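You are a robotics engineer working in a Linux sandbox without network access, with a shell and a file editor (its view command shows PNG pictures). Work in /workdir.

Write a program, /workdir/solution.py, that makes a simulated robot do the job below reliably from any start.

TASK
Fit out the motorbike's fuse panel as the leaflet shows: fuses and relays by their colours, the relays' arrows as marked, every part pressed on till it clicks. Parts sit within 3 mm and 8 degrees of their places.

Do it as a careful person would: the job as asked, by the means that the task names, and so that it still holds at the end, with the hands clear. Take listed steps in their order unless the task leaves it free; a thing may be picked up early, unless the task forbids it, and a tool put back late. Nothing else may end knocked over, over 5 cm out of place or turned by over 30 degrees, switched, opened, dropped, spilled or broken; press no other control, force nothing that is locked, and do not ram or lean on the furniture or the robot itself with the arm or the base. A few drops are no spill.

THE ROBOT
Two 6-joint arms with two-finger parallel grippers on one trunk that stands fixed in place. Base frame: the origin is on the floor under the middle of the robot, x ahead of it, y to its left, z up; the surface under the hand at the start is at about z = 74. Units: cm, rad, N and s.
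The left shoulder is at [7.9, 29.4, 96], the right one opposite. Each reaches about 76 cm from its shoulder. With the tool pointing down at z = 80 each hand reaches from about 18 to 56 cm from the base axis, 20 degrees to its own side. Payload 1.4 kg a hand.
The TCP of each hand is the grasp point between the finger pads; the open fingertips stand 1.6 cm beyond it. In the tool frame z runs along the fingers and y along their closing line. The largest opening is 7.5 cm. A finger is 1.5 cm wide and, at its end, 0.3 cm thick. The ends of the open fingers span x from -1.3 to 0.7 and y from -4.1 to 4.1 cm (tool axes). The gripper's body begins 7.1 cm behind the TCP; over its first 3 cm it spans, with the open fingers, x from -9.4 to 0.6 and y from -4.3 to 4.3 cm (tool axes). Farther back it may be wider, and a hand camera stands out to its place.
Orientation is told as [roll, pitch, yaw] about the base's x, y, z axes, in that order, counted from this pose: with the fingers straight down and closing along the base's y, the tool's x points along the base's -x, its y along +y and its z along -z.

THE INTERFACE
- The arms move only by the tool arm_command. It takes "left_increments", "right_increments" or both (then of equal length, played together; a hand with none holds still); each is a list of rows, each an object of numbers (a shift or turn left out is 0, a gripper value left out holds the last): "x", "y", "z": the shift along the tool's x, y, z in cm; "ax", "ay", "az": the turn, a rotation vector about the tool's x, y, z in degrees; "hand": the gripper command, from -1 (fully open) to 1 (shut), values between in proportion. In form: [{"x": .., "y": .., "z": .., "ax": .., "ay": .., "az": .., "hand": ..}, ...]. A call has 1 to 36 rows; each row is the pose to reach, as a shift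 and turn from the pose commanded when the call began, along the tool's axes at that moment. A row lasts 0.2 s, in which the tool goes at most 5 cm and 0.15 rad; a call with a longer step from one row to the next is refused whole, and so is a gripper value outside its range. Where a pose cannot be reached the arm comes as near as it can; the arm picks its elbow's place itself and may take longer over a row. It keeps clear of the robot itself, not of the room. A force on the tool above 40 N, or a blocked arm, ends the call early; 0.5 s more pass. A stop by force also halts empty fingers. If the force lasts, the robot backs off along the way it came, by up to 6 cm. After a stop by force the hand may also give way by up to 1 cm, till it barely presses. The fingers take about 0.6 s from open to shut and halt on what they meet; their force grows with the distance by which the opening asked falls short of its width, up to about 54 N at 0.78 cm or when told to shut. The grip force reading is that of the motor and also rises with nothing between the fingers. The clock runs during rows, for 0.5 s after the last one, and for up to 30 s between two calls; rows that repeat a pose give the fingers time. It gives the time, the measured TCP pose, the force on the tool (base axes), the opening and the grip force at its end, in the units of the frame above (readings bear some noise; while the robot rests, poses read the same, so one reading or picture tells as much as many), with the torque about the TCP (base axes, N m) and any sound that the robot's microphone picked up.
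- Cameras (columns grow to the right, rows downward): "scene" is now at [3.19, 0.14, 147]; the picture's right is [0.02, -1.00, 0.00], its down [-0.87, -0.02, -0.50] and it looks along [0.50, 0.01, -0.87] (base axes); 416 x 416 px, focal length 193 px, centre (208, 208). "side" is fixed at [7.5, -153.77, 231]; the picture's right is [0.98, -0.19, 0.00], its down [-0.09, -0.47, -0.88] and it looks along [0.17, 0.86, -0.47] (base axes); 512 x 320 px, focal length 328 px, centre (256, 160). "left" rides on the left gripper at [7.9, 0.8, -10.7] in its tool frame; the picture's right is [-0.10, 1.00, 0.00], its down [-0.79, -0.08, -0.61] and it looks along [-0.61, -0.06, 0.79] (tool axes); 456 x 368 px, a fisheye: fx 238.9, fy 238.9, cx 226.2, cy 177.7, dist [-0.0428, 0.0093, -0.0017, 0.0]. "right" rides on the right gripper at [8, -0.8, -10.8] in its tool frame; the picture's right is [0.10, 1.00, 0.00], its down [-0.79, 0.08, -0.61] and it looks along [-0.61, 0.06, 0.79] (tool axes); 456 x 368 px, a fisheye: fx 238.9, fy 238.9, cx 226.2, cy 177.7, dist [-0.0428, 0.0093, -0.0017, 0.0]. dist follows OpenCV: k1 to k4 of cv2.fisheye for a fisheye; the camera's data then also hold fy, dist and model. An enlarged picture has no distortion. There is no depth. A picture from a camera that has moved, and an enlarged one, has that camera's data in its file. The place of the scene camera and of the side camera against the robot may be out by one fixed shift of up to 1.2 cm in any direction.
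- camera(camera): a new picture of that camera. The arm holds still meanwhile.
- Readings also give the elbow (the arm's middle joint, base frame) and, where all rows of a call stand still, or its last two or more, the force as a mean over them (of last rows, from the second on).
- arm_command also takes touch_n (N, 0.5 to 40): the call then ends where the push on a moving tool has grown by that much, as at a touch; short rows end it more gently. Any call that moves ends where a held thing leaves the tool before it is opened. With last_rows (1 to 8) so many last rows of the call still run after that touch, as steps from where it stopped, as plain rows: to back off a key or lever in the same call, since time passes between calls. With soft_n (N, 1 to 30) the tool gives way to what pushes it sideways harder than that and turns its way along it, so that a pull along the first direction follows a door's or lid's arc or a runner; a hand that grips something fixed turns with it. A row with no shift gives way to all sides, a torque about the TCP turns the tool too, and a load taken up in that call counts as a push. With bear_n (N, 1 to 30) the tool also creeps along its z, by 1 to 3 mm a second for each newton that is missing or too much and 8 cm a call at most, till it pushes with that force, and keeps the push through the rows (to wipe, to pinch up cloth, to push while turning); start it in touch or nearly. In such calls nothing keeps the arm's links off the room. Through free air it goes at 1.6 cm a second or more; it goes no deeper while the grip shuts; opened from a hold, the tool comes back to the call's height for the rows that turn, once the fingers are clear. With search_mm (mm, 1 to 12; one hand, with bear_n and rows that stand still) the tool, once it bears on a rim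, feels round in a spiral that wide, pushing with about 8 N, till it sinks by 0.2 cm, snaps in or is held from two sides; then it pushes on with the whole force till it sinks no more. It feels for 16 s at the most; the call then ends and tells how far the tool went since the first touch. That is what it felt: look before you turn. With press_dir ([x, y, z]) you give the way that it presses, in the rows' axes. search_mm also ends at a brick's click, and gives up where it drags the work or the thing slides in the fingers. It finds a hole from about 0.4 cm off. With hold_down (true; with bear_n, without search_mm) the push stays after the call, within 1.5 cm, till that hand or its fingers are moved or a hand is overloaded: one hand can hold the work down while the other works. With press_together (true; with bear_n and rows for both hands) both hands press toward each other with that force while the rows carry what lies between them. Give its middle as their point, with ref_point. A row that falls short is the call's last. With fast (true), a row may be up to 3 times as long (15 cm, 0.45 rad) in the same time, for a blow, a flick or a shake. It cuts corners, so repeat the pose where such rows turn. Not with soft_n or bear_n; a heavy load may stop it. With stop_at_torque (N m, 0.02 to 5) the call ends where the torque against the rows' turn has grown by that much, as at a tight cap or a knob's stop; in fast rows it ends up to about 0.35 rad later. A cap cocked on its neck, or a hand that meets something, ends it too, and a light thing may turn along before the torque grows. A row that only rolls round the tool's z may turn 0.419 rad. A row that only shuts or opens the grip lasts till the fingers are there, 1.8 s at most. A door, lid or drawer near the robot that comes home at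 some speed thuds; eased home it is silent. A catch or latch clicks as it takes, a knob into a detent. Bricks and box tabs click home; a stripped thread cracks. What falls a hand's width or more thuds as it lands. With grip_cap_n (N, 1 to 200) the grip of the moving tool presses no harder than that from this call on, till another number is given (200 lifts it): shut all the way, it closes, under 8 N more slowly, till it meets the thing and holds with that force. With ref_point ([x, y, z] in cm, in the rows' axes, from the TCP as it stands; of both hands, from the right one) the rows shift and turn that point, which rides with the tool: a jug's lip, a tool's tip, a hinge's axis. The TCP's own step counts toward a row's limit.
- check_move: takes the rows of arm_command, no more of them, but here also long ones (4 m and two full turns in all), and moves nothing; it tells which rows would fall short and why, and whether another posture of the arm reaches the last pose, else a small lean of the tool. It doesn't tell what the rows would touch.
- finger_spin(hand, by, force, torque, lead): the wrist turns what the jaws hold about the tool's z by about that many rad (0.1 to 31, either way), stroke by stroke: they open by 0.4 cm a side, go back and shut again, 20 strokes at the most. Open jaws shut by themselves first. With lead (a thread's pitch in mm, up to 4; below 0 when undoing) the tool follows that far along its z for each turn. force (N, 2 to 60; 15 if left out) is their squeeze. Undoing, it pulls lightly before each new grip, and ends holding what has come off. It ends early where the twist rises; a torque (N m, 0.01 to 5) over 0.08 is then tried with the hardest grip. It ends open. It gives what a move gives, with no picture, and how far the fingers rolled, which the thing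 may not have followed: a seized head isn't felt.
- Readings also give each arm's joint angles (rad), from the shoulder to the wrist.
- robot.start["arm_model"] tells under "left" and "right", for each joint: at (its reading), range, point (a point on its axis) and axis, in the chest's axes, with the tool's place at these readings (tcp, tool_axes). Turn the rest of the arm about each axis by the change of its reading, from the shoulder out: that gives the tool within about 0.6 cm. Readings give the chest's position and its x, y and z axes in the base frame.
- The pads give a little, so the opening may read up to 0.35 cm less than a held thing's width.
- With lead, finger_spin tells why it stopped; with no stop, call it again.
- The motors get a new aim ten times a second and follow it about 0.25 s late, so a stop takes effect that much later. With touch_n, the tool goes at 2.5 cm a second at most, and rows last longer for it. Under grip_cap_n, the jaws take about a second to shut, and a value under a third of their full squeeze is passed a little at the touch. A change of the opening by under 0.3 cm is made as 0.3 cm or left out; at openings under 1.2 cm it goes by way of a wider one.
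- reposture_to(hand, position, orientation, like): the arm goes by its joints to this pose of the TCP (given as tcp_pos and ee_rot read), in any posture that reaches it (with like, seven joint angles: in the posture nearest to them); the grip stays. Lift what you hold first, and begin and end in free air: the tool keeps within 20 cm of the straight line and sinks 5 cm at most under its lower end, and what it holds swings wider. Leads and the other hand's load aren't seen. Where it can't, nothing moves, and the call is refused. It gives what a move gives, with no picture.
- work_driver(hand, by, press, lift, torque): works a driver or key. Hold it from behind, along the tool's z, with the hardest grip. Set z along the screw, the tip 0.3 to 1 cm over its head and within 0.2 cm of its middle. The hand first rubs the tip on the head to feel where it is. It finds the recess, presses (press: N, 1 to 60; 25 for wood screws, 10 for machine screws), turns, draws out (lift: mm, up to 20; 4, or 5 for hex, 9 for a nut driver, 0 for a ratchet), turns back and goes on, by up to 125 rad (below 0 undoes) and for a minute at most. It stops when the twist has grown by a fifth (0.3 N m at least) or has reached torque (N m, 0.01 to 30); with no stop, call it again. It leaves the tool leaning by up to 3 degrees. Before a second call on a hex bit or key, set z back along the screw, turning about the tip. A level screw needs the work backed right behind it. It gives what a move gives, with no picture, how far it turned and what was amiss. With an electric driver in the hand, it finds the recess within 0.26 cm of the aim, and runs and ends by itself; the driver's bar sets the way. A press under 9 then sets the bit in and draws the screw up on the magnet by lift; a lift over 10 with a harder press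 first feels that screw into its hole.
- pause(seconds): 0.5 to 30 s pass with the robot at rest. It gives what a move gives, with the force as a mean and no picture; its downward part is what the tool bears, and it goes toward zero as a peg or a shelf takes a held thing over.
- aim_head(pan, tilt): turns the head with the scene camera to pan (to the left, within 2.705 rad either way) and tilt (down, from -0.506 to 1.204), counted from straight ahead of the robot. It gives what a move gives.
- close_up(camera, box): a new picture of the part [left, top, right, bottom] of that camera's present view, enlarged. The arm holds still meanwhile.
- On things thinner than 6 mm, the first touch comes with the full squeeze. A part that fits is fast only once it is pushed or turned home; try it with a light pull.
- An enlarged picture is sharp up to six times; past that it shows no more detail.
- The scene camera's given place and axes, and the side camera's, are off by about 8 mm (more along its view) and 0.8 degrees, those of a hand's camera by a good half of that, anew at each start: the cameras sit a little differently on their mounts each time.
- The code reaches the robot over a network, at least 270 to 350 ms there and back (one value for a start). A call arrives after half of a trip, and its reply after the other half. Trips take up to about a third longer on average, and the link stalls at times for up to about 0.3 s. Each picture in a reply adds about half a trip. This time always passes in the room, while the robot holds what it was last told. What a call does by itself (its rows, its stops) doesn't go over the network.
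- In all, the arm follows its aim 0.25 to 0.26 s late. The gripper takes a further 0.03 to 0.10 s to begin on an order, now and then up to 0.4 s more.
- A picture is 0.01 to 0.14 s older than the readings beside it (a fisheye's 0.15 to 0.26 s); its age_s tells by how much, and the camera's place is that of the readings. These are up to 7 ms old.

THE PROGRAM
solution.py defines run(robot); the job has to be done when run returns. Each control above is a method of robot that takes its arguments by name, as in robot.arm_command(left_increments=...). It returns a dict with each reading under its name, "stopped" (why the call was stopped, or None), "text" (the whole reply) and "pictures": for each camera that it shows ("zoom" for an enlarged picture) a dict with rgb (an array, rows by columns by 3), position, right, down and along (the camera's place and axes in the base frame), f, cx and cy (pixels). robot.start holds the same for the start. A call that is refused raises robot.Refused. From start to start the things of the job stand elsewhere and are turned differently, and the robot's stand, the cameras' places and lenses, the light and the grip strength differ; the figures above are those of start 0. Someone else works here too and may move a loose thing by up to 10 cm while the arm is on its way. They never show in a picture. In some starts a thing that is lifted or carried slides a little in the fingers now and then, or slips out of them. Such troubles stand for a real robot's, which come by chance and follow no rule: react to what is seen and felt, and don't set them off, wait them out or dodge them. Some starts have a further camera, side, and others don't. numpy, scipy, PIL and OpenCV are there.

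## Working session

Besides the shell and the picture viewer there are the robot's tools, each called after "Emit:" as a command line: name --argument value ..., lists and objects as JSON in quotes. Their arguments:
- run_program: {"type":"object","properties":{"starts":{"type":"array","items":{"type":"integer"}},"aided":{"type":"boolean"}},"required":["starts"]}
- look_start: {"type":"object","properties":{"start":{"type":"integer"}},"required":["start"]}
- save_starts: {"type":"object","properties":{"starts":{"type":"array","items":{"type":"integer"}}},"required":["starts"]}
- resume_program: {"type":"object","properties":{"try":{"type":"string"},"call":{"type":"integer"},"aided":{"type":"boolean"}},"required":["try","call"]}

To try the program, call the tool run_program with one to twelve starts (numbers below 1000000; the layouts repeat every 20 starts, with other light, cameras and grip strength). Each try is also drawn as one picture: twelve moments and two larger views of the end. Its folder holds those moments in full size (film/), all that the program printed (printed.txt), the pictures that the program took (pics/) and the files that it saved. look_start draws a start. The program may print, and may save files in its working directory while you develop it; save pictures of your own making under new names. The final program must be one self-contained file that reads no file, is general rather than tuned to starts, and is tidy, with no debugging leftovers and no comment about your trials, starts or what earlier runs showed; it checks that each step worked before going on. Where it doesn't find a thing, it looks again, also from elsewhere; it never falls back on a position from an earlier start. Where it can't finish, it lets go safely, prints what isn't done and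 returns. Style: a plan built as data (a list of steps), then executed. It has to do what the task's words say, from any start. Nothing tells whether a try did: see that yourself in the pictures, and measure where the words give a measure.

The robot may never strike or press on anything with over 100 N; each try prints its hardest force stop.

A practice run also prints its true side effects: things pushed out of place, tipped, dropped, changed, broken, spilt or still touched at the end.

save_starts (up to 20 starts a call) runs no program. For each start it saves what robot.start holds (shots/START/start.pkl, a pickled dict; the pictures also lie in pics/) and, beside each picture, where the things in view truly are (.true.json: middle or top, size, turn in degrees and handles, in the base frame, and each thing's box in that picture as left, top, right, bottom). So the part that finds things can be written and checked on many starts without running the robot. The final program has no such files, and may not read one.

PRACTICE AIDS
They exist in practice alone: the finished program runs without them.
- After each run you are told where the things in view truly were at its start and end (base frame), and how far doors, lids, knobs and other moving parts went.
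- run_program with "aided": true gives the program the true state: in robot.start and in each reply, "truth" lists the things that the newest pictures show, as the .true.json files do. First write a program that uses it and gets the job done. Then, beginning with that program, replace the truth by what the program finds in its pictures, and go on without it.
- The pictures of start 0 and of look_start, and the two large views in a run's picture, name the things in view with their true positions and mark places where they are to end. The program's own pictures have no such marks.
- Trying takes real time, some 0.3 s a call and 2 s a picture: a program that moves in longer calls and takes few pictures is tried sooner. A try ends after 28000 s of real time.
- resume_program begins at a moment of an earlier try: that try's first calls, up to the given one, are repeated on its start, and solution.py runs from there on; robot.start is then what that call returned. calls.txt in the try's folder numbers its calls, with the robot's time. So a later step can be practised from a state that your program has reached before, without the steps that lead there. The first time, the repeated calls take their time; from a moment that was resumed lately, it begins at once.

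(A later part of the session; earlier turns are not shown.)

```bash
cd /workdir; cat src/a_geom.py src/b_shape.py src/c_vision.py
```

```text
"""Fit out a motorbike's fuse panel with two arms.

Every part is found by fitting its shape to the edges in camera pictures. One hand picks it up as it lies, the
hands pass it on until one holds it from above, and that hand presses it home. Lengths are in cm. The world frame
is the panel's: its middle on the table, x away from the robot, z up. A part's frame is at the middle of its
underside as fitted.
"""
import collections
import contextlib
import copy
import itertools

import cv2
import numpy as np
from numpy.linalg import inv, norm
from scipy.optimize import least_squares
from scipy.spatial.transform import Rotation

EX, EY, EZ = np.eye(3)


class Trouble(Exception):
    """A step did not turn out as planned."""


# ---------------------------------------------------------------- poses

def unit(v):
    v = np.asarray(v, float)
    return v / (norm(v, axis=-1, keepdims=True) + 1e-12)


def rot(v):
    v = np.array(v, float)
    return Rotation.from_rotvec(v.reshape(-1, 3)).as_matrix().reshape(v.shape[:-1] + (3, 3))


def pose(R=np.eye(3), p=(0, 0, 0)):
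    T = np.zeros(np.broadcast_shapes(np.shape(R)[:-2], np.shape(p)[:-1]) + (4, 4))
    T[..., :3, :3], T[..., :3, 3], T[..., 3, 3] = R, p, 1
    return T


def shift(p):
    return pose(p=p)


def turn(axis, degrees):
    return pose(rot(np.radians(degrees)[..., None] * np.asarray(axis)))


def twist(x):
    return pose(rot(x[..., 3:]), x[..., :3])


def untwist(T):
    angles = Rotation.from_matrix(T[..., :3, :3].reshape(-1, 3, 3)).as_rotvec()
    return np.concatenate([T[..., :3, 3], angles.reshape(T.shape[:-2] + (3,))], -1)


def apply(T, X):
    X = np.asarray(X)
    if X.ndim == 1:
        return T[..., :3, :3] @ X + T[..., :3, 3]
    return X @ np.swapaxes(T[..., :3, :3], -1, -2) + T[..., None, :3, 3]


def degrees_between(A, B):
    return np.degrees(norm(untwist(inv(A) @ B)[..., 3:], axis=-1))


def adjoint(T):
    R = T[:3, :3]
    return np.block([[R, np.cross(T[:3, 3], R.T).T], [np.zeros((3, 3)), R]])


def spread(cm, degrees, frame=np.eye(4)):
    """Covariance of a pose from standard deviations along the axes of a frame that is given in the pose's own."""
    A = adjoint(frame) * np.r_[np.broadcast_to(cm, 3), np.radians(np.broadcast_to(degrees, 3))]
    return A @ A.T


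def smooth(x, lo, hi):
    t = np.clip((x - lo) / (hi - lo), 0, 1)
    return t * t * (3 - 2 * t)


def shortfall(value, least, enough):
    """A cost that is endless under the least value and nothing from enough on."""
    return np.where(value < least, np.inf, np.clip((enough - value) / (enough - least), 0, 1) ** 2)


# ---------------------------------------------------------------- shapes

# name: (direction of its hue in degrees, rank of its brightness)
PAINTS = {'any': (None, 0), 'blue': (248, 0), 'red': (32, 0), 'green': (166, 0), 'yellow': (78, 0),
          'orange': (54, 0), 'brass': (66, 0), 'wood': (56, 0), 'white': (None, 4), 'grey': (None, 3),
          'dark': (None, 2), 'black': (None, 1), 'metal': (None, 0), 'hidden': (None, 0), 'glare': (None, 0)}
PAINT = {name: i for i, name in enumerate(PAINTS)}
HUE = np.array([(0, 0) if hue is None else rot(np.radians(hue) * EZ)[:2, 0] for hue, _ in PAINTS.values()])
VIVID = [PAINT[name] for name in ('blue', 'red', 'green', 'yellow', 'orange')]
RANK = np.array([rank for _, rank in PAINTS.values()])
SQUARE = np.array([(-1, -1), (1, -1), (1, 1), (-1, 1)])


def circle(r, n=24):
    return r * turn(EZ, np.arange(n) * 360 / n)[:, :2, 0]


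def level(outline, z):
    return np.c_[outline, np.full(len(outline), z)]


def loft(lower, upper, paint, radius=0.0, weight=1.0):
    """A convex solid between two outlines, with the radius of its edges and how much they count in a fit."""
    return np.array([lower, upper], float), paint, radius, weight


def prism(outline, z0, z1, paint, at=(0, 0, 0), axes='xyz', **more):
    order = [axes.index(a) for a in 'xyz']
    return loft(*(level(outline, z)[:, order] + at for z in (z0, z1)), paint, **more)


def box(at, size, paint, **more):
    return prism(SQUARE * size[:2] / 2, -size[2] / 2, size[2] / 2, paint, at, **more)


def collar(outer, inner, height, paint, at):
    return [prism([outer[i - 1], outer[i], inner[i], inner[i - 1]], 0, height, paint, at) for i in range(len(outer))]


class Shape:
    """A union of convex solids with their planes and edges."""

    def __init__(self, solids):
        self.solids, self.planes, edges = solids, [], []
        for k, (ends, *_) in enumerate(solids):
            lo, hi = ends
            n, mid = len(lo), ends.mean((0, 1))
            lo2, hi2 = np.roll(ends, -1, 1)
            N = np.vstack([np.cross(lo2 + hi2 - lo - hi, hi + hi2 - lo - lo2),
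                           np.cross(lo - lo[0], lo2 - lo[0]).sum(0), np.cross(hi - hi[0], hi2 - hi[0]).sum(0)])
            P = np.vstack([(lo + hi + lo2 + hi2) / 4, lo.mean(0), hi.mean(0)])
            N = unit(N) * np.sign(((P - mid) * N).sum(1))[:, None]
            self.planes.append((N, (N * P).sum(1)))
            for i in range(n):
                edges += [(*lo[i], *lo2[i], *N[i], *N[n], k), (*hi[i], *hi2[i], *N[i], *N[n + 1], k),
                          (*lo[i], *hi[i], *N[i], *N[(i - 1) % n], k)]
        edges = np.array(edges)
        self.a, self.b, self.n1, self.n2 = (edges[:, i:i + 3] for i in (0, 3, 6, 9))
        self.owner = edges[:, 12].astype(int)
        self.paint = np.array([PAINT[s[1]] for s in solids])
        self.radius, self.weight = np.array([s[2:] for s in solids], float).T
        self.points = np.vstack([s[0].reshape(-1, 3) for s in solids])
        self.low, self.high = self.points.min(0), self.points.max(0)
        self.middle, self.span = (self.low + self.high) / 2, norm(self.high - self.low) / 2
        self.centres = np.array([s[0].mean((0, 1)) for s in solids])
        self.spans = np.array([norm(s[0] - c, axis=-1).max() for s, c in zip(solids, self.centres)])

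    def joined(self, other, T):
        return Shape(self.solids + [(apply(T, ends), *rest) for ends, *rest in other.solids])

    def cast(self, eye, rays):
        """Distance, solid and face normal that each unit ray meets first."""
        depth, solid, normal = np.full(len(rays), np.inf), np.full(len(rays), -1), np.zeros((len(rays), 3))
        to = self.centres - eye
        near = (to ** 2).sum(1) - np.maximum(rays @ to.T, 0) ** 2 < self.spans ** 2
        for k in np.flatnonzero(near.any(0)):
            i = np.flatnonzero(near[:, k])
            N, d = self.planes[k]
            slope = rays[i] @ N.T
            t = (d - N @ eye) / np.where(np.abs(slope) < 1e-9, 1e-9, slope)
            enter = np.where(slope <= -1e-9, t, -np.inf)
            face, first = enter.argmax(1), enter.max(1)
            hit = (first < np.where(slope > -1e-9, t, np.inf).min(1)) & (first > 0) & (first < depth[i])
            depth[i[hit]], solid[i[hit]], normal[i[hit]] = first[hit], k, N[face[hit]]
        return depth, solid, normal

    def gap(self, X, limit):
        """How far points keep from the shape at the least, told up to a limit for each."""
        gap = np.array(limit, float)
        outside = np.maximum(np.abs(X - self.middle) - (self.high - self.low) / 2, 0)
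        near = np.flatnonzero(norm(outside, axis=1) < gap)
        if len(near):
            for (N, d), centre, span in zip(self.planes, self.centres, self.spans):
                i = near[norm(X[near] - centre, axis=1) < span + gap[near]]
                gap[i] = np.minimum(gap[i], (X[i] @ N.T - d).max(1))
        return gap


def clearance(balls, radii, things, limit=3.0):
    """The least gap between each set of balls and some things, which are pairs of a shape and its pose."""
    X = balls.reshape(-1, 3)
    gap = np.broadcast_to(radii + limit, balls.shape[:-1]).ravel()
    for shape, T in things:
        gap = shape.gap(apply(inv(T), X), gap)
    return (gap.reshape(balls.shape[:-1]) - radii).min(-1)


def blocked(eye, rays, depth, things):
    """Which lines of sight end on one of the things before their depth."""
    out = np.zeros(len(rays), bool)
    for shape, T in things:
        M = inv(T)
        out |= shape.cast(apply(M, eye), rays @ M[:3, :3].T)[0] < depth
    return out


# ---------------------------------------------------------------- fitting shapes to pictures

GRAZING = 0.3  # faces seen at a smaller cosine mirror the light instead of showing their colour


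def chroma(rgb):
    r, g, b = rgb[..., 0], rgb[..., 1], rgb[..., 2]
    return np.stack([r - g, (r + g) / 2 - b], -1) / (r + g + b + 25)[..., None]


def likeness(rgb, paint):
    """How much colours look like a paint that has a hue."""
    c = chroma(rgb)
    strength = (c * HUE[paint]).sum(-1)
    return smooth(strength, 0.02, 0.12) * smooth(strength / (norm(c, axis=-1) + 1e-6), 0.7, 0.9)


def rate(inside, outside, step, inner, outer):
    """How well a step between two colours fits an edge between two paints, from 0 to 1."""
    rating = step ** 2 / (step ** 2 + (5 + 0.045 * (inside + outside).mean(-1)) ** 2)
    glare = (inner == PAINT['glare']) | (outer == PAINT['glare'])
    for paint, own, other in ((inner, inside, outside), (outer, outside, inside)):
        hue = HUE[paint]
        stronger = smooth(((chroma(own) - chroma(other)) * hue).sum(-1), 0, 0.08)
        vivid = likeness(own, paint) * np.where((inner != outer) & ~glare, stronger, 1)
        plain = 1 - 0.9 * smooth(norm(chroma(own), axis=-1), 0.14, 0.3)
        rating = rating * np.where(hue.any(-1), vivid, np.where((paint > 0) & (paint != PAINT['glare']), plain, 1))
    sign = np.sign(RANK[inner] - RANK[outer]) * (RANK[inner] * RANK[outer] > 0)
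    return rating * np.where(sign * (inside - outside).sum(-1) < 0, 0.1, 1)


class View:
    """An undistorted picture, its camera's pose, and the things that may hide others in it."""

    def __init__(self, picture, camera, gains=1.0):
        self.rgb = cv2.GaussianBlur((picture['rgb'] * gains).astype(np.float32), (0, 0), 0.7)
        self.f, self.c = picture['f'], np.array([picture['cx'], picture['cy']]) - 0.5
        self.camera, self.screens = camera, []
        self.size = np.array(self.rgb.shape[1::-1])

    def but(self, **changes):
        other = copy.copy(self)
        vars(other).update(changes)
        return other

    def seen_from(self, T):
        """The same view with its poses told in another frame."""
        M = inv(T)
        return self.but(camera=M @ self.camera, screens=[(shape, M @ S) for shape, S in self.screens])

    def pixel(self, X):
        return X[..., :2] / np.maximum(X[..., 2:], 1e-3) * self.f + self.c

    def project(self, X):
        return self.pixel(apply(inv(self.camera), X))

    def ray(self, u):
        return unit(np.concatenate([(u - self.c) / self.f, np.ones(np.shape(u)[:-1] + (1,))], -1))

    def scale(self, X):
        return self.f / apply(inv(self.camera), X)[2]

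    def sample(self, u):
        u = u.astype(np.float32).reshape(len(u), -1, 2)
        return cv2.remap(self.rgb, u[..., 0], u[..., 1], cv2.INTER_LINEAR, borderMode=cv2.BORDER_REPLICATE)

    def crop(self, X, half, size):
        """The part within half (cm) of a point, as a square picture of that size."""
        scale = size / (2 * half * self.scale(X))
        corner = self.project(X) - (size - 1) / 2 / scale
        rgb = cv2.GaussianBlur(self.rgb, (0, 0), 0.35 / scale) if scale < 0.7 else self.rgb
        rgb = cv2.warpAffine(rgb, np.c_[np.eye(2), -corner] * scale, (size, size), borderMode=cv2.BORDER_REPLICATE)
        return self.but(rgb=rgb, f=self.f * scale, c=(self.c - corner) * scale, size=np.array([size, size]))

    def hidden(self, u, depth):
        return blocked(self.camera[:3, 3], self.ray(u) @ self.camera[:3, :3].T, depth, self.screens)

    def patches(self, shape, T, count=48):
        """Colour, solid and place of the shape's visible surface at a grid of pixels."""
        M = inv(T) @ self.camera
        u = np.clip(self.project(apply(T, shape.points)), 0, self.size - 1)
        u = np.stack(np.meshgrid(*np.linspace(u.min(0), u.max(0), count).T), -1).reshape(-1, 2)
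        rays = self.ray(u) @ M[:3, :3].T
        depth, solid, normal = shape.cast(M[:3, 3], rays)
        seen = ((normal * rays).sum(1) < -GRAZING) & ~self.hidden(u, depth - 0.05)
        return self.sample(u)[seen, 0], solid[seen], M[:3, 3] + rays[seen] * depth[seen, None]


class Outline:
    """Points on those edges of a shape that a view should show."""

    def __init__(self, view, s, T, spacing):
        M = inv(view.camera) @ T
        eye = inv(M)[:3, 3]
        f1, f2 = (((eye - s.a) * n).sum(1) > 0 for n in (s.n1, s.n2))
        A, B = apply(M, s.a), apply(M, s.b)
        length = np.minimum(norm(view.pixel(A) - view.pixel(B), axis=1), 3000)
        bend = (s.n1 * s.n2).sum(1)
        use = ((f1 != f2) | (f1 & (bend < 0.8))) & (length > 1.5) & (np.minimum(A[:, 2], B[:, 2]) > 1)
        count = np.where(use & (s.weight[s.owner] > 0), np.ceil(length / spacing), 0).astype(int)
        e = np.repeat(np.arange(len(count)), count)
        t = (np.arange(len(e)) - np.repeat(np.cumsum(count) - count, count) + 0.5) / count[e]
        X = s.a[e] + t[:, None] * (s.b - s.a)[e]
        along, outward = unit(s.b - s.a)[e], (s.n1 + s.n2)[e]
        side = unit(np.cross(along, X - eye))
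        side *= np.where((side * outward).sum(1) < 0, -1, 1)[:, None]
        rounding = np.where((f1 != f2)[e, None], side, unit(outward)) - outward / (1.01 + bend)[e, None]
        u, depth = view.pixel(apply(M, X)), norm(X - eye, axis=1)
        n = unit(view.pixel(apply(M, X + 0.01 * along)) - u) @ [[0, 1], [-1, 0]]
        n *= np.where(((view.pixel(apply(M, X + 0.01 * side)) - u) * n).sum(1) < 0, -1, 1)[:, None]
        keep = np.flatnonzero(((u > 3) & (u < view.size - 4)).all(1))
        keep = keep[s.cast(eye, unit(X[keep] - eye))[0] > depth[keep] - 0.03]
        for pixels in (-4, 4):
            keep = keep[~view.hidden(u[keep] + pixels * n[keep], depth[keep] - 0.02)]
        (_, k0, m0), (_, k1, m1) = (s.cast(eye, view.ray(u[keep] + k * n[keep]) @ M[:3, :3]) for k in (-1.2, 1.2))
        p0, p1 = (np.where(k < 0, 0, s.paint[k]) for k in (k0, k1))
        real = ((p0 != p1) | ((m0 * m1).sum(1) < 0.8)) & (p0 != PAINT['hidden']) & (p1 != PAINT['hidden'])
        p0, p1 = (np.where(HUE[p].any(1) & (np.abs((m * unit(X[keep] - eye)).sum(1)) < GRAZING), PAINT['glare'], p)
                  for p, m in ((p0, m0), (p1, m1)))
        keep = keep[real]
        self.view, self.n, self.inner, self.outer = view, n[keep], p0[real], p1[real]
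        self.X = (X + s.radius[s.owner[e], None] * rounding)[keep]
        self.u = view.pixel(apply(M, self.X))
        share = np.minimum(length / np.maximum(count, 1) / spacing, 1) * s.weight[s.owner]
        self.weight = share[e[keep]] * np.where((self.inner == self.outer) | (self.inner == PAINT['glare']), 0.4, 1)

    def measure(self, reach):
        """Rate every offset along the normals as the place of the edge."""
        line = self.u[:, None] + np.arange(-reach - 3, reach + 4.0)[:, None] * self.n[:, None]
        tangent = (self.n @ [[0, 1], [-1, 0]])[:, None]
        rgb = sum(self.view.sample(line + k * tangent) for k in (-1.5, 0, 1.5)) / 3
        step = norm(rgb[:, 2:] - rgb[:, :-2], axis=2)
        before, here, after = step[:, 1:-3], step[:, 2:-2], step[:, 3:-1]
        fraction = np.clip((after - before) / (2 * (2 * here - before - after) + 1e-6), -0.5, 0.5)
        self.offsets = np.arange(-reach, reach + 1.0) + fraction
        inside, outside = (rgb[:, :-6] + rgb[:, 1:-5]) / 2, (rgb[:, 5:-1] + rgb[:, 6:]) / 2
        peak = (here >= before) & (here > after) & ((line > 1) & (line < self.view.size - 2)).all(2)[:, 3:-3]
        self.rating = peak * rate(inside, outside, here, self.inner[:, None], self.outer[:, None])

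    def match(self, moved, blur):
        """Where each edge lies if it is expected so many pixels on, how sure that is, and its best rating."""
        w = self.rating * np.exp(-0.5 * ((self.offsets - moved[:, None]) / blur) ** 2)
        total = w.sum(1)
        return (w * self.offsets).sum(1) / (total + 1e-9), total / (total + 0.25), w.max(1)

    def slopes(self, T):
        """How far the points have moved along their normals at a pose, and how that changes with the pose."""
        M = inv(self.view.camera) @ T
        X = apply(M, self.X)
        g = self.view.f / X[:, 2:] * np.c_[self.n, -(self.n * X[:, :2]).sum(1) / X[:, 2]] @ M[:3, :3]
        return ((self.view.pixel(X) - self.u) * self.n).sum(1), np.c_[g, np.cross(self.X, g)]


class Fit:
    """The pose of a shape that best explains the edges in a view, given a prior pose with its covariance."""

    def __init__(self, view, shape, prior, cov, reach, start=None, spacing=7):
        T, info = prior if start is None else start, inv(cov)
        self.T, self.info, self.score, self.length = prior, info, 0.0, 0.0
        for r in [r for r in (reach, reach / 2.2) if r > 6] + [6, 4]:
            o = Outline(view, shape, T, spacing)
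            if len(o.u) < 4:
                return
            o.measure(int(r * 1.3) + 1)
            for blur in np.geomspace(r / 1.7, max(r / 4.5, 1.0), 6):
                moved, J = o.slopes(T)
                place, sure, _ = o.match(moved, blur)
                w = sure * o.weight * spacing / 14 / blur ** 2
                H = info + (J.T * w) @ J
                T = T @ twist(1.25 * np.linalg.solve(H, info @ untwist(inv(T) @ prior) + J.T @ (w * (place - moved))))
        self.T, self.info, self.length = T, H, o.weight.sum() * spacing
        self.score = o.match(o.slopes(T)[0], 1.5)[2] @ o.weight * spacing / (self.length + 20)

    @property
    def evidence(self):
        """The length of the edges that were found, less some of that of those that were not."""
        return (self.score - 0.3) * self.length


def best_fit(view, shape, prior, cov, radius, **more):
    """A fit that starts from several places across the line of sight, up to a radius (cm) from the prior."""
    pixels = radius * view.scale(apply(prior, shape.middle))
    starts = [(0, 0), *circle(0.65 * radius, 6)] if pixels > 16 else [(0, 0)]
    reach = min(max(pixels, 8), 14 + pixels / 5)
    fits = [Fit(view, shape, prior, cov, reach, shift(view.camera[:3, :2] @ s) @ prior, **more) for s in starts]
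    return max(fits, key=lambda fit: fit.score)


def candidates(view, shape, poses, radius, count, pixels=56):
    """The best of some poses that share about one place, with their scores, each slid to where it fits."""
    half = 1.15 * shape.span + radius
    size = int(half * pixels / shape.span)
    small = view.crop(apply(poses[0], shape.middle), half, size)
    slide = int(radius * size / half / 2)
    grid = np.mgrid[:size, :size][::-1].transpose(1, 2, 0)
    ways, maps, found = circle(1, 16), {}, []

    def evidence(inner, outer, way):
        if (inner, outer, way) not in maps:
            a, b, c, d = (small.sample(grid + k * ways[way]) for k in (-2, -1, 1, 2))
            step = norm(c - b, axis=-1)
            across = norm(small.sample(grid + ways[way - 4]) - small.sample(grid - ways[way - 4]), axis=-1)
            m = (rate(a, d, 0.7 * step, inner, outer) * smooth(step / (across + 1), 1.0, 2.2)).astype(np.float32)
            m = 0.4 * m + 0.4 * cv2.dilate(m, np.ones((3, 3))) + 0.2 * cv2.dilate(m, np.ones((5, 5)))
            maps[inner, outer, way] = np.pad(m, slide)
        return maps[inner, outer, way]

    for T in poses:
        o = Outline(small, shape, T, 4)
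        way = np.round(np.arctan2(o.n[:, 1], o.n[:, 0]) * 8 / np.pi).astype(int) % 16
        total = np.zeros((2 * slide + 1, 2 * slide + 1), np.float32)
        for (x, y), w, *edge in zip(np.round(o.u).astype(int), o.weight, o.inner, o.outer, way):
            total += w * evidence(*edge)[y:y + 2 * slide + 1, x:x + 2 * slide + 1]
        y, x = np.unravel_index(total.argmax(), total.shape)
        X = apply(inv(small.camera) @ T, shape.middle)
        old, new = (small.camera[:3, :3] @ small.ray(small.pixel(X) + d) for d in ((0, 0), (x - slide, y - slide)))
        moved = norm(X) * (new * old[2] / new[2] - old) if old[2] < -0.3 else norm(X) * (new - old)
        found.append((total.max() / (o.weight.sum() + 15), shift(moved) @ T))
    return sorted(found, key=lambda f: -f[0])[:count]


def agreement(view, shape, T):
    """How well the colours inside a shape's outline at a pose are its own, from 0 to 1."""
    rgb, solid, _ = view.patches(shape, T)
    paint, main = shape.paint[solid], shape.paint[0]
    rgb, paint = rgb[paint != PAINT['hidden']], paint[paint != PAINT['hidden']]
    if len(rgb) < 20 or main in VIVID and VIVID[np.argmax(HUE[VIVID] @ chroma(rgb[paint == main]).sum(0))] != main:
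        return 0.0
    light = smooth(rgb.mean(1), 45, 90)
    plain = 1 - smooth(norm(chroma(rgb), axis=1), 0.1, 0.22)
    plain *= np.select([paint == PAINT['black'], paint == PAINT['white']], [1 - light, light], 1)
    return np.average(np.where(HUE[paint].any(1), likeness(rgb, paint), plain), weights=np.bincount(paint)[paint] ** -0.5)


def recognise(view, shape, guesses, doubt):
    """The score and pose of the best fit that starts from one of some candidates."""
    fits = [Fit(view, shape, T, doubt, min(0.3 * shape.span, 1.0) * view.scale(apply(T, shape.middle)))
            for _, T in guesses]
    return max([(fit.score * agreement(view, shape, fit.T), fit.T) for fit in fits], key=lambda f: f[0], default=(0, None))


class Belief:
    """A pose with its covariance."""

    def __init__(self, T, cov):
        self.T, self.cov = T, cov

    def moved(self, left=np.eye(4), right=np.eye(4), more=0.0):
        A = adjoint(inv(right))
        return Belief(left @ self.T @ right, A @ self.cov @ A.T + more)

    def inverse(self):
        A = adjoint(self.T)
        return Belief(inv(self.T), A @ self.cov @ A.T)

    def after(self, view, shape, radius, cm=0.02, degrees=0.3, start=None):
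        """The belief once a view is taken in whose camera may be out by so much, and how well the shape fitted."""
        middle = apply(self.T, shape.middle)
        sight = middle - view.camera[:3, 3]
        axes = Rotation.align_vectors([sight @ self.T[:3, :3]], [EZ])[0].as_matrix()
        depth = np.hypot(cm, norm(sight) * (0.02 if shape.paint[0] == PAINT['metal'] else 0.012) / np.sqrt(shape.span))
        S = self.cov + spread((cm, cm, depth), degrees, pose(axes, shape.middle))
        fit = best_fit(view, shape, self.T, S, radius) if start is None else Fit(view, shape, self.T, S, 12, start)
        K = self.cov @ inv(S)
        return Belief(self.T @ twist(K @ untwist(inv(self.T) @ fit.T)), self.cov - K @ (S - inv(fit.info)) @ K.T), fit


def consensus(views, shape, T):
    """How well one pose near T can explain all of some views, and the belief that they give together."""
    centre = shift(shape.middle)
    belief = Belief(T, spread(0.6, 5, centre))
    for k, view in enumerate(views):
        belief = belief.after(view, shape, 0.7 if k else 0.2, 0.08)[0]
    scores = [recognise(view, shape, [(0, belief.T)], spread(0.08, 0.6, centre))[0] for view in views]
    return np.mean(scores) * smooth(apply(belief.T, shape.points)[:, 2].min(), -0.9, -0.3), belief
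```

```bash
cd /workdir; cat src/d_models.py src/f_parts.py
```

```text
# ---------------------------------------------------------------- the panel, the parts and the gripper

PLATE, TOP = 0.82, 3.64
RELAY_Y = {'white': 7.03, 'blue': 0.41}
FUSE_Y = {'yellow': 0.64, 'green': 3.04, 'red': 5.44, 'blue': 7.84}
FLASHER_AT, IGNITION_AT, BLOCK_AT = (3.61, -6.39, TOP), (-3.6, -6.41, TOP), (-3.605, 4.235, TOP)
BLOCK_HEIGHT = 0.806


def panel_shape():
    solids = [prism(SQUARE * (7.77, 11.7), 0, PLATE, 'dark', weight=0.5),
              prism(SQUARE * (6.45, 9.97), PLATE, TOP, 'dark', weight=0.3),
              prism(SQUARE * (1.385, 5.106), 0, BLOCK_HEIGHT, 'grey', BLOCK_AT),
              box((8.95, -8.7, 1.06), (2.1, 3.1, 2.12), 'white', weight=0),
              box((8.0, -4.3, 1.1), (3.0, 5.8, 2.2), 'hidden', weight=0)]
    for colour, y in RELAY_Y.items():
        solids += collar(SQUARE * 1.753, SQUARE * 1.466, 1.25, colour, (3.6, y, TOP))
        solids.append(prism([(0.63, 0), (1.55, -0.58), (1.55, 0.58)], 0, 0.01, 'white', (0, y, TOP)))
    solids += collar(circle(1.84, 20), circle(1.64, 20), 1.36, 'grey', FLASHER_AT)
    solids += collar(SQUARE * (0.944, 1.642), SQUARE * (0.694, 1.369), 1.25, 'red', IGNITION_AT)
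    for colour, y in FUSE_Y.items():
        solids.append(box((-1.366, y, TOP), (0.72, 1.62, 0.02), colour))
        solids.append(box((BLOCK_AT[0], y, TOP + BLOCK_HEIGHT), (1.74, 0.38, 0.01), 'black'))
    return Shape(solids)


def blade(at, axes, width, length, paint):
    w = width / 2
    outline = [(-w, 0), (-w, 0.13 - length), (0.13 - w, -length), (w - 0.13, -length), (w, 0.13 - length), (w, 0)]
    return prism(outline, -0.04, 0.04, paint, at, axes, weight=0.7)


def relay_shape(colour):
    blades = [((0.85, 0, 0), 'yzx'), ((-0.815, 0, 0), 'xzy'), ((0, 0.85, 0), 'xzy'), ((0, -0.85, 0), 'xzy')]
    return Shape([box((0, 0, 1.65), (2.8, 2.8, 2.7), colour, radius=0.08),
                  box((0, 0, 0.15), (2.86, 2.86, 0.3), 'black'),
                  prism(ARROW, 3.0, 3.01, 'white' if colour == 'blue' else 'black')]
                 + [blade(at, axes, 0.635, 1.12, 'brass') for at, axes in blades])


def fuse_shape(colour):
    return Shape([box((0, 0, 0.54), (1.85, 0.5, 1.08), colour, radius=0.04),
                  box((0, 0, 1.165), (1.91, 0.54, 0.17), colour, radius=0.03)]
                 + [blade((x, 0, 0), 'xzy', 0.52, 0.65, 'metal') for x in (-0.467, 0.467)])


def flasher_shape():
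    rings = [level(circle(r), z) for r, z in ((1.4, 0), (1.5, 0.1), (1.5, 3.3), (1.2, 3.6))]
    return Shape([loft(rings[i], rings[i + 1], 'metal') for i in (1, 0, 2)]
                 + [box((0, 0, 3.6), (0.2, 2.0, 0.02), 'black', weight=2)]
                 + [blade((0, y, 0), 'xzy', 0.63, 1.1, 'brass') for y in (-0.5, 0.5)])


def ignition_shape():
    return Shape([box((0, 0, 1.8), (2.42, 5.6, 3.6), 'red', radius=0.15),
                  box((0, 0, -0.61), (1.22, 2.64, 1.22), 'white', radius=0.08)]
                 + [box((x, 0, 1.86), (0.02, 4.44, 1.83), 'white') for x in (-1.21, 1.21)])


def lid_shape():
    return Shape([box((0, 0, 1.2), (3.45, 10.9, 2.4), 'metal', weight=0.6)]
                 + [box((x, 0, 2.4), (0.9, 3.0, 0.02), 'grey', weight=2) for x in (-1.2, 1.2)])


ARROW = np.array([(-0.85, 0), (0.5, -0.9), (0.5, 0.9)])
PANEL = panel_shape()
STAND = Shape([box((0, 0, 1.25), (14, 6, 2.5), 'wood')])
LEAFLET = Shape([loft(*(level(SQUARE * (0.25, 21.5) + (0.25 + 0.554 * z, 0), z) for z in (0, 27.4)), 'hidden')])

# What else stands around the panel: its shape, and the middle and radius of the region in which to look for it.
FIXTURES = {'board': (Shape([box((0, 0, 0.6), (20, 18, 1.2), 'wood'), box((0, 0, 3.9), (19, 16.4, 5.4), 'hidden', weight=0)]),
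                      (14.5, 36), 8),
            'fuse stand': (Shape([box((0, 0, 1), (4.4, 17, 2), 'wood'), box((0, 0, 2.62), (1.9, 0.54, 1.25), 'orange')]),
                           (-14.3, 11.6), 11),
            'relay stand': (STAND, (0, 18), 11),
            'flasher stand': (STAND, (0, -18), 11)}

# A finger's sections along the tool's z: z, x from, x to, and its inner and outer face beyond half the opening.
FINGER = np.array([(1.59, -0.682, 0.526, 0.005, 0.298), (-1.053, -2.956, 0.594, 0.076, 0.726),
                   (-3.94, -5.464, 0.628, 0.258, 1.908), (-6.2, -9.4, 0.65, 0.26, 2.15)])
TIP = FINGER[0, 0]


def fingers_shape(width, play=0.0):
    """The fingers at an opening, or the room that they sweep as each opens by play."""
    solids = []
    for side in (1, -1):
        rings = np.array([[(x, side * (width / 2 + y), z) for x, y in ((a, i), (b, i), (b, o + play), (a, o + play))]
                          for z, a, b, i, o in FINGER])
        root = rings[2:] + np.array([(-0.3, -0.1, 0.3), (0.1, -0.1, 0.3), (0.1, 0.1, 0.3), (-0.3, 0.1, 0.3)]) * (1, side, 1)
        solids += [loft(*rings[k:k + 2], 'dark', radius=0.04) for k in (0, 1)] + [loft(*root, 'hidden', weight=0)]
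    return Shape(solids)


def finger_section(z):
    return (np.interp(-z, -FINGER[:, 0], FINGER[:, k]) for k in range(1, 5))


def hand_balls(width, play=0.0, spare=0.0):
    """Rows of x, y, z and radius that stand for the gripper: points on its fingers and balls in its body."""
    levels = TIP - np.array([0, 0.25, 0.5, 0.8, 1.1, 1.5, 2, 2.6, 3.3, 4, 4.7, 5.4, 6.5, 7.6])
    points = [(x, side * (width / 2 + y), z, 0) for z, a, b, inner, outer in zip(levels, *finger_section(levels))
              for side in (1, -1) for y, count in ((inner, 2 + (z == TIP)), (outer + play, 3 + (z < -1)))
              for x in np.linspace(a, b, count)]
    return np.vstack([points, WRIST_BALLS + (0, 0, 0, spare)])


WRIST = Shape([box((-4.35, 0, -8.5), (10.3, 10, 4), 'hidden'), box((9.1, 0, -12.3), (3.2, 4.6, 3.2), 'hidden'),
               prism(circle(3.2, 8), -20, -10, 'hidden', (-4.4, 0, 0)), box((3.5, 0, -13.5), (10, 3, 2), 'hidden')])
WRIST_BALLS = np.array([(x, y, z, 1.2) for x in np.linspace(-8.5, -0.2, 4) for y in (-4, -1.3, 1.3, 4) for z in (-7.5, -9.6)]
                       + [(-4.4, 0, z, 3.4) for z in (-12.5, -16.6)] + [(x, 0, -13.5, 1.5) for x in (1, 3.5, 6)]
                       + [(9.1, y, -12.3, 1.9) for y in (-0.9, 0.9)])


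# ---------------------------------------------------------------- the parts and the ways to hold them

def sides(yaw, width, breadth, height):
    """A pair of a part's side faces: their middle frame, their width apart and size, points on them, and a cost."""
    points = np.array(list(itertools.product(np.linspace(-0.5, 0.5, 13), [0], np.linspace(-0.5, 0.5, 13))))
    size = breadth, height, breadth if breadth > 0.45 else width
    return shift(height / 2 * EZ) @ turn(EZ, yaw), width, size, points * (breadth, 0, height), 0.0


def ends(shape, breadth, height, cost=1.0):
    """A part's top and the tips of its blades, or the end of its plug, as a pair of faces."""
    tips = shape.points[shape.points[:, 2] < shape.low[2] + 0.01]
    points = tips[:, [0, 2, 1]] * (1, 0, 1) if len(tips) > 4 else sides(0, 0, breadth, height)[3]
    return shift(shape.middle[2] * EZ) @ turn(EX, 90), shape.high[2] - shape.low[2], (breadth, height, breadth), points, cost


# An arm, its tool's pose in a part's frame, its opening, and the way to grasp unless the hold is already taken.
Hold = collections.namedtuple('Hold', 'arm grasp width way')


class Grasps:
    """Poses of the tool in a part's frame, each with its opening and a cost that grows as the hold gets weaker.

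    A way to grasp is a row of six: the number of a pair of faces, the lean about the closing line, how deep and how
    far aside the fingers take hold as shares of the faces, and the two angles by which they are askew.
    """

    def __init__(self, *faces):
        self.faces = [(frame @ turn(EZ, flip), *rest) for frame, *rest in faces for flip in (0, 180)]
        ways = np.array(list(itertools.product(range(len(self.faces)), range(-180, 180, 15), (0.35, 0.5, 0.7, 0.92),
                                               np.linspace(-0.48, 0.48, 7), [0], [0])))
        self.firmest = [self.hold(face, ways[ways[:, 0] == k])[1].max() for k, face in enumerate(self.faces)]
        self.ways = ways[np.isfinite(self.at(ways)[2])]
        self.poses, self.widths, self.costs = self.at(self.ways)

    @staticmethod
    def hold(face, ways):
        """The poses for some ways on one pair of faces, and three measures of each.

        They are how widely the pads bear, how far from the middle, and how far they reach over the faces' edges.
        """
        frame, width, (breadth, height, reach), points, _ = face
        _, lean, depth, aside, roll, yaw = ways.T
        c, s = np.abs(np.cos(np.radians(lean))), np.abs(np.sin(np.radians(lean)))
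        tip = np.c_[aside * (c * breadth + s * height) - FINGER[0, 1:3].mean(), 0 * c,
                    (depth - 0.5) * (c * height + s * reach) - TIP]
        G, inside = aimed(lean=lean) @ turn(EX, roll) @ turn(EZ, yaw) @ shift(tip), np.inf
        for side in (-0.5, 0.5):
            x, _, z = np.moveaxis(apply(inv(G), points + side * width * EY), -1, 0)
            a, b, _, _ = finger_section(z)
            inside = np.minimum(inside, np.min([x - a, b - x, TIP - z, z - TIP + 2.6], 0))
        share = (inside > 0) / np.maximum((inside > 0).sum(1, keepdims=True), 1)
        centre = share @ points
        return frame @ G, (share * norm(points - centre[:, None], axis=2)).sum(1), np.abs(centre[:, 0]), inside.max(1)

    def at(self, ways):
        poses, widths, costs = np.zeros((len(ways), 4, 4)), np.zeros(len(ways)), np.zeros(len(ways))
        for k in np.unique(ways[:, 0]).astype(int):
            i, face = ways[:, 0] == k, self.faces[k]
            poses[i], firm, off, bite = self.hold(face, ways[i])
            firm /= self.firmest[k]
            widths[i], costs[i] = face[1], face[4] + 0.4 * off - np.log(firm + 1e-6) + 1.5 * shortfall(bite, 0.2, 0.55)
            costs[np.flatnonzero(i)[firm < 0.4]] = np.inf
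        return poses, widths, costs + (ways[:, 4:] ** 2).sum(1) / 150

    def by(self, arm, k):
        return Hold(arm, self.poses[k], self.widths[k], self.ways[k])

    def best(self, cost, count):
        """The indices of the cheapest grasps, with few alike among them."""
        kinds = self.ways[:, :2] @ (360, 1)
        order = np.lexsort((cost, kinds))
        rank = np.arange(len(order)) - np.searchsorted(kinds[order], kinds[order])
        order = order[np.argsort(cost[order] + 0.15 * rank)][:count]
        return order[np.isfinite(cost[order])]


class Part:
    """A part with its seat on the panel, and what is believed about its pose.

    The belief is told in the world while the part lies or sits, and in the tool's frame while a hand holds it.
    The entry is how far the part goes down from first meeting its socket.
    """

    def __init__(self, name, shape, paint, seat, entry, twins, rests, grasps):
        self.name, self.shape, self.paint, self.seat, self.entry = name, shape, paint, shift(seat), entry
        self.twins, self.grasps = turn(EZ, np.arange(twins) * 360 / twins), grasps
        self.rests = np.array([pose(Rotation.align_vectors([-EZ], [down])[0].as_matrix()) for down in rests])
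        self.corners = np.unique(shape.points.round(3), axis=0)
        self.belief, self.hand, self.width, self.missed_at = None, None, 0.0, []
        self.entered = self.clicked = self.seated = False
        self.handlings = self.layings = self.presses = 0
        self.round = name == 'flasher can'
        self.arrow = np.zeros(4) if twins == 1 else None

    @property
    def pose(self):
        return self.hand.pose @ self.belief.T if self.hand else self.belief.T

    @property
    def middle(self):
        return apply(self.pose, self.shape.middle)

    @property
    def gripped(self):
        return self.hand.width > 0.5 * self.width

    @property
    def hold(self):
        return Hold(self.hand, inv(self.belief.T), self.hand.width, None)

    @property
    def thin(self):
        return self.shape.span < 2

    def opening(self, G):
        """How wide the fingers must be to pass over the part at a grasp."""
        return 2 * np.abs(apply(inv(G), self.corners)[..., 1]).max(-1)

    def before(self, G, gap):
        """The step back from a grasp that leaves a gap between the fingertips and the part."""
        overlap = np.minimum(TIP - apply(inv(G), self.corners)[..., 2].min(-1), 3.2)
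        return shift(-(overlap + gap)[..., None] * EZ)

    def lying(self, X, yaws, rests=None):
        """Poses of the part around a point, resting in each of its ways."""
        turns = turn(EZ, np.asarray(yaws))[:, None] @ (self.rests if rests is None else rests)
        return (shift(X) @ turns @ shift(-self.shape.middle)).reshape(-1, 4, 4)

    def read_arrow(self, view):
        """Add what a view shows of a relay's arrow, and turn the belief the way that it most likely points."""
        if self.arrow is None:
            return
        face = level(np.array(list(itertools.product(np.linspace(-1.15, 1.15, 24), repeat=2))), self.shape.high[2])
        X = apply(self.belief.T, face)
        sight = view.camera[:3, 3] - X
        u = view.project(X)
        seen = ~view.hidden(u, norm(sight, axis=1) - 0.2) & ((u > 0) & (u < view.size)).all(1)
        facing = unit(sight[0]) @ self.belief.T[:3, 2]
        if facing < 0.15 or seen.mean() < 0.4:
            return
        rgb = view.sample(u)[seen, 0]
        mark = rgb[:, 0] * (1 if self.paint == 'blue' else -1)
        turns = turn(EZ, np.arange(4) * 90)
        x, y, _ = np.moveaxis(apply(inv(turns), face[seen]), -1, 0)
        inside = (x < ARROW[1, 0]) & (np.abs(y) < ARROW[2, 1] * (x - ARROW[0, 0]) / (ARROW[1, 0] - ARROW[0, 0]))
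        inside = inside - inside.mean(1, keepdims=True)
        match = unit(inside) @ (mark - mark.mean()) / np.hypot(norm(mark - mark.mean()), 3 * len(mark) ** 0.5)
        self.arrow += match * smooth(match.max(), 0.4, 0.7) * seen.mean()
        best = self.arrow.argmax()
        log('arrow', facing, seen.mean(), match, self.arrow)  # dbg
        self.belief, self.arrow = self.belief.moved(right=turns[best]), np.roll(self.arrow, -best)

    @property
    def arrow_known(self):
        return self.arrow is None or self.arrow[0] - self.arrow[1:].max() > 0.12


def make_parts():
    can, unit_shape = flasher_shape(), ignition_shape()
    relay = Grasps(sides(0, 2.8, 2.8, 3.0), sides(90, 2.8, 2.8, 3.0), ends(relay_shape('blue'), 2.6, 2.6))
    fuse = Grasps(sides(0, 0.5, 1.85, 1.25), sides(90, 1.87, 0.5, 1.25), ends(fuse_shape('blue'), 1.2, 0.6, 1.5))
    parts = [Part(f'{colour} relay', relay_shape(colour), colour, (3.6, y, TOP), 1.25, 1,
                  [EX, EY, -EX, -EY, -EZ, EZ], relay) for colour, y in RELAY_Y.items()]
    parts += [Part(f'{colour} fuse', fuse_shape(colour), colour, (BLOCK_AT[0], y, TOP + BLOCK_HEIGHT), 0.65, 2,
                   [EY, EX, -EZ, EZ], fuse) for colour, y in FUSE_Y.items()]
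    parts += [Part('flasher can', can, 'metal', FLASHER_AT, 1.36, 2, [*level(circle(1, 8)[:4], 0), -EZ, EZ],
                   Grasps(*(sides(yaw, 3.0, 0.4, 3.3) for yaw in range(0, 180, 30)), ends(can, 2.2, 2.2))),
              Part('ignition unit', unit_shape, 'red', IGNITION_AT + 1.25 * EZ, 1.22, 2, [EX, EY, -EZ, EZ],
                   Grasps(sides(0, 5.6, 2.4, 3.6), sides(90, 2.42, 5.6, 3.6), ends(unit_shape, 1.2, 2.6))),
              Part('lid', lid_shape(), 'metal', BLOCK_AT, BLOCK_HEIGHT, 2, [-EZ], Grasps(sides(90, 3.45, 6, 2.4)))]
    return {part.name: part for part in parts}
```

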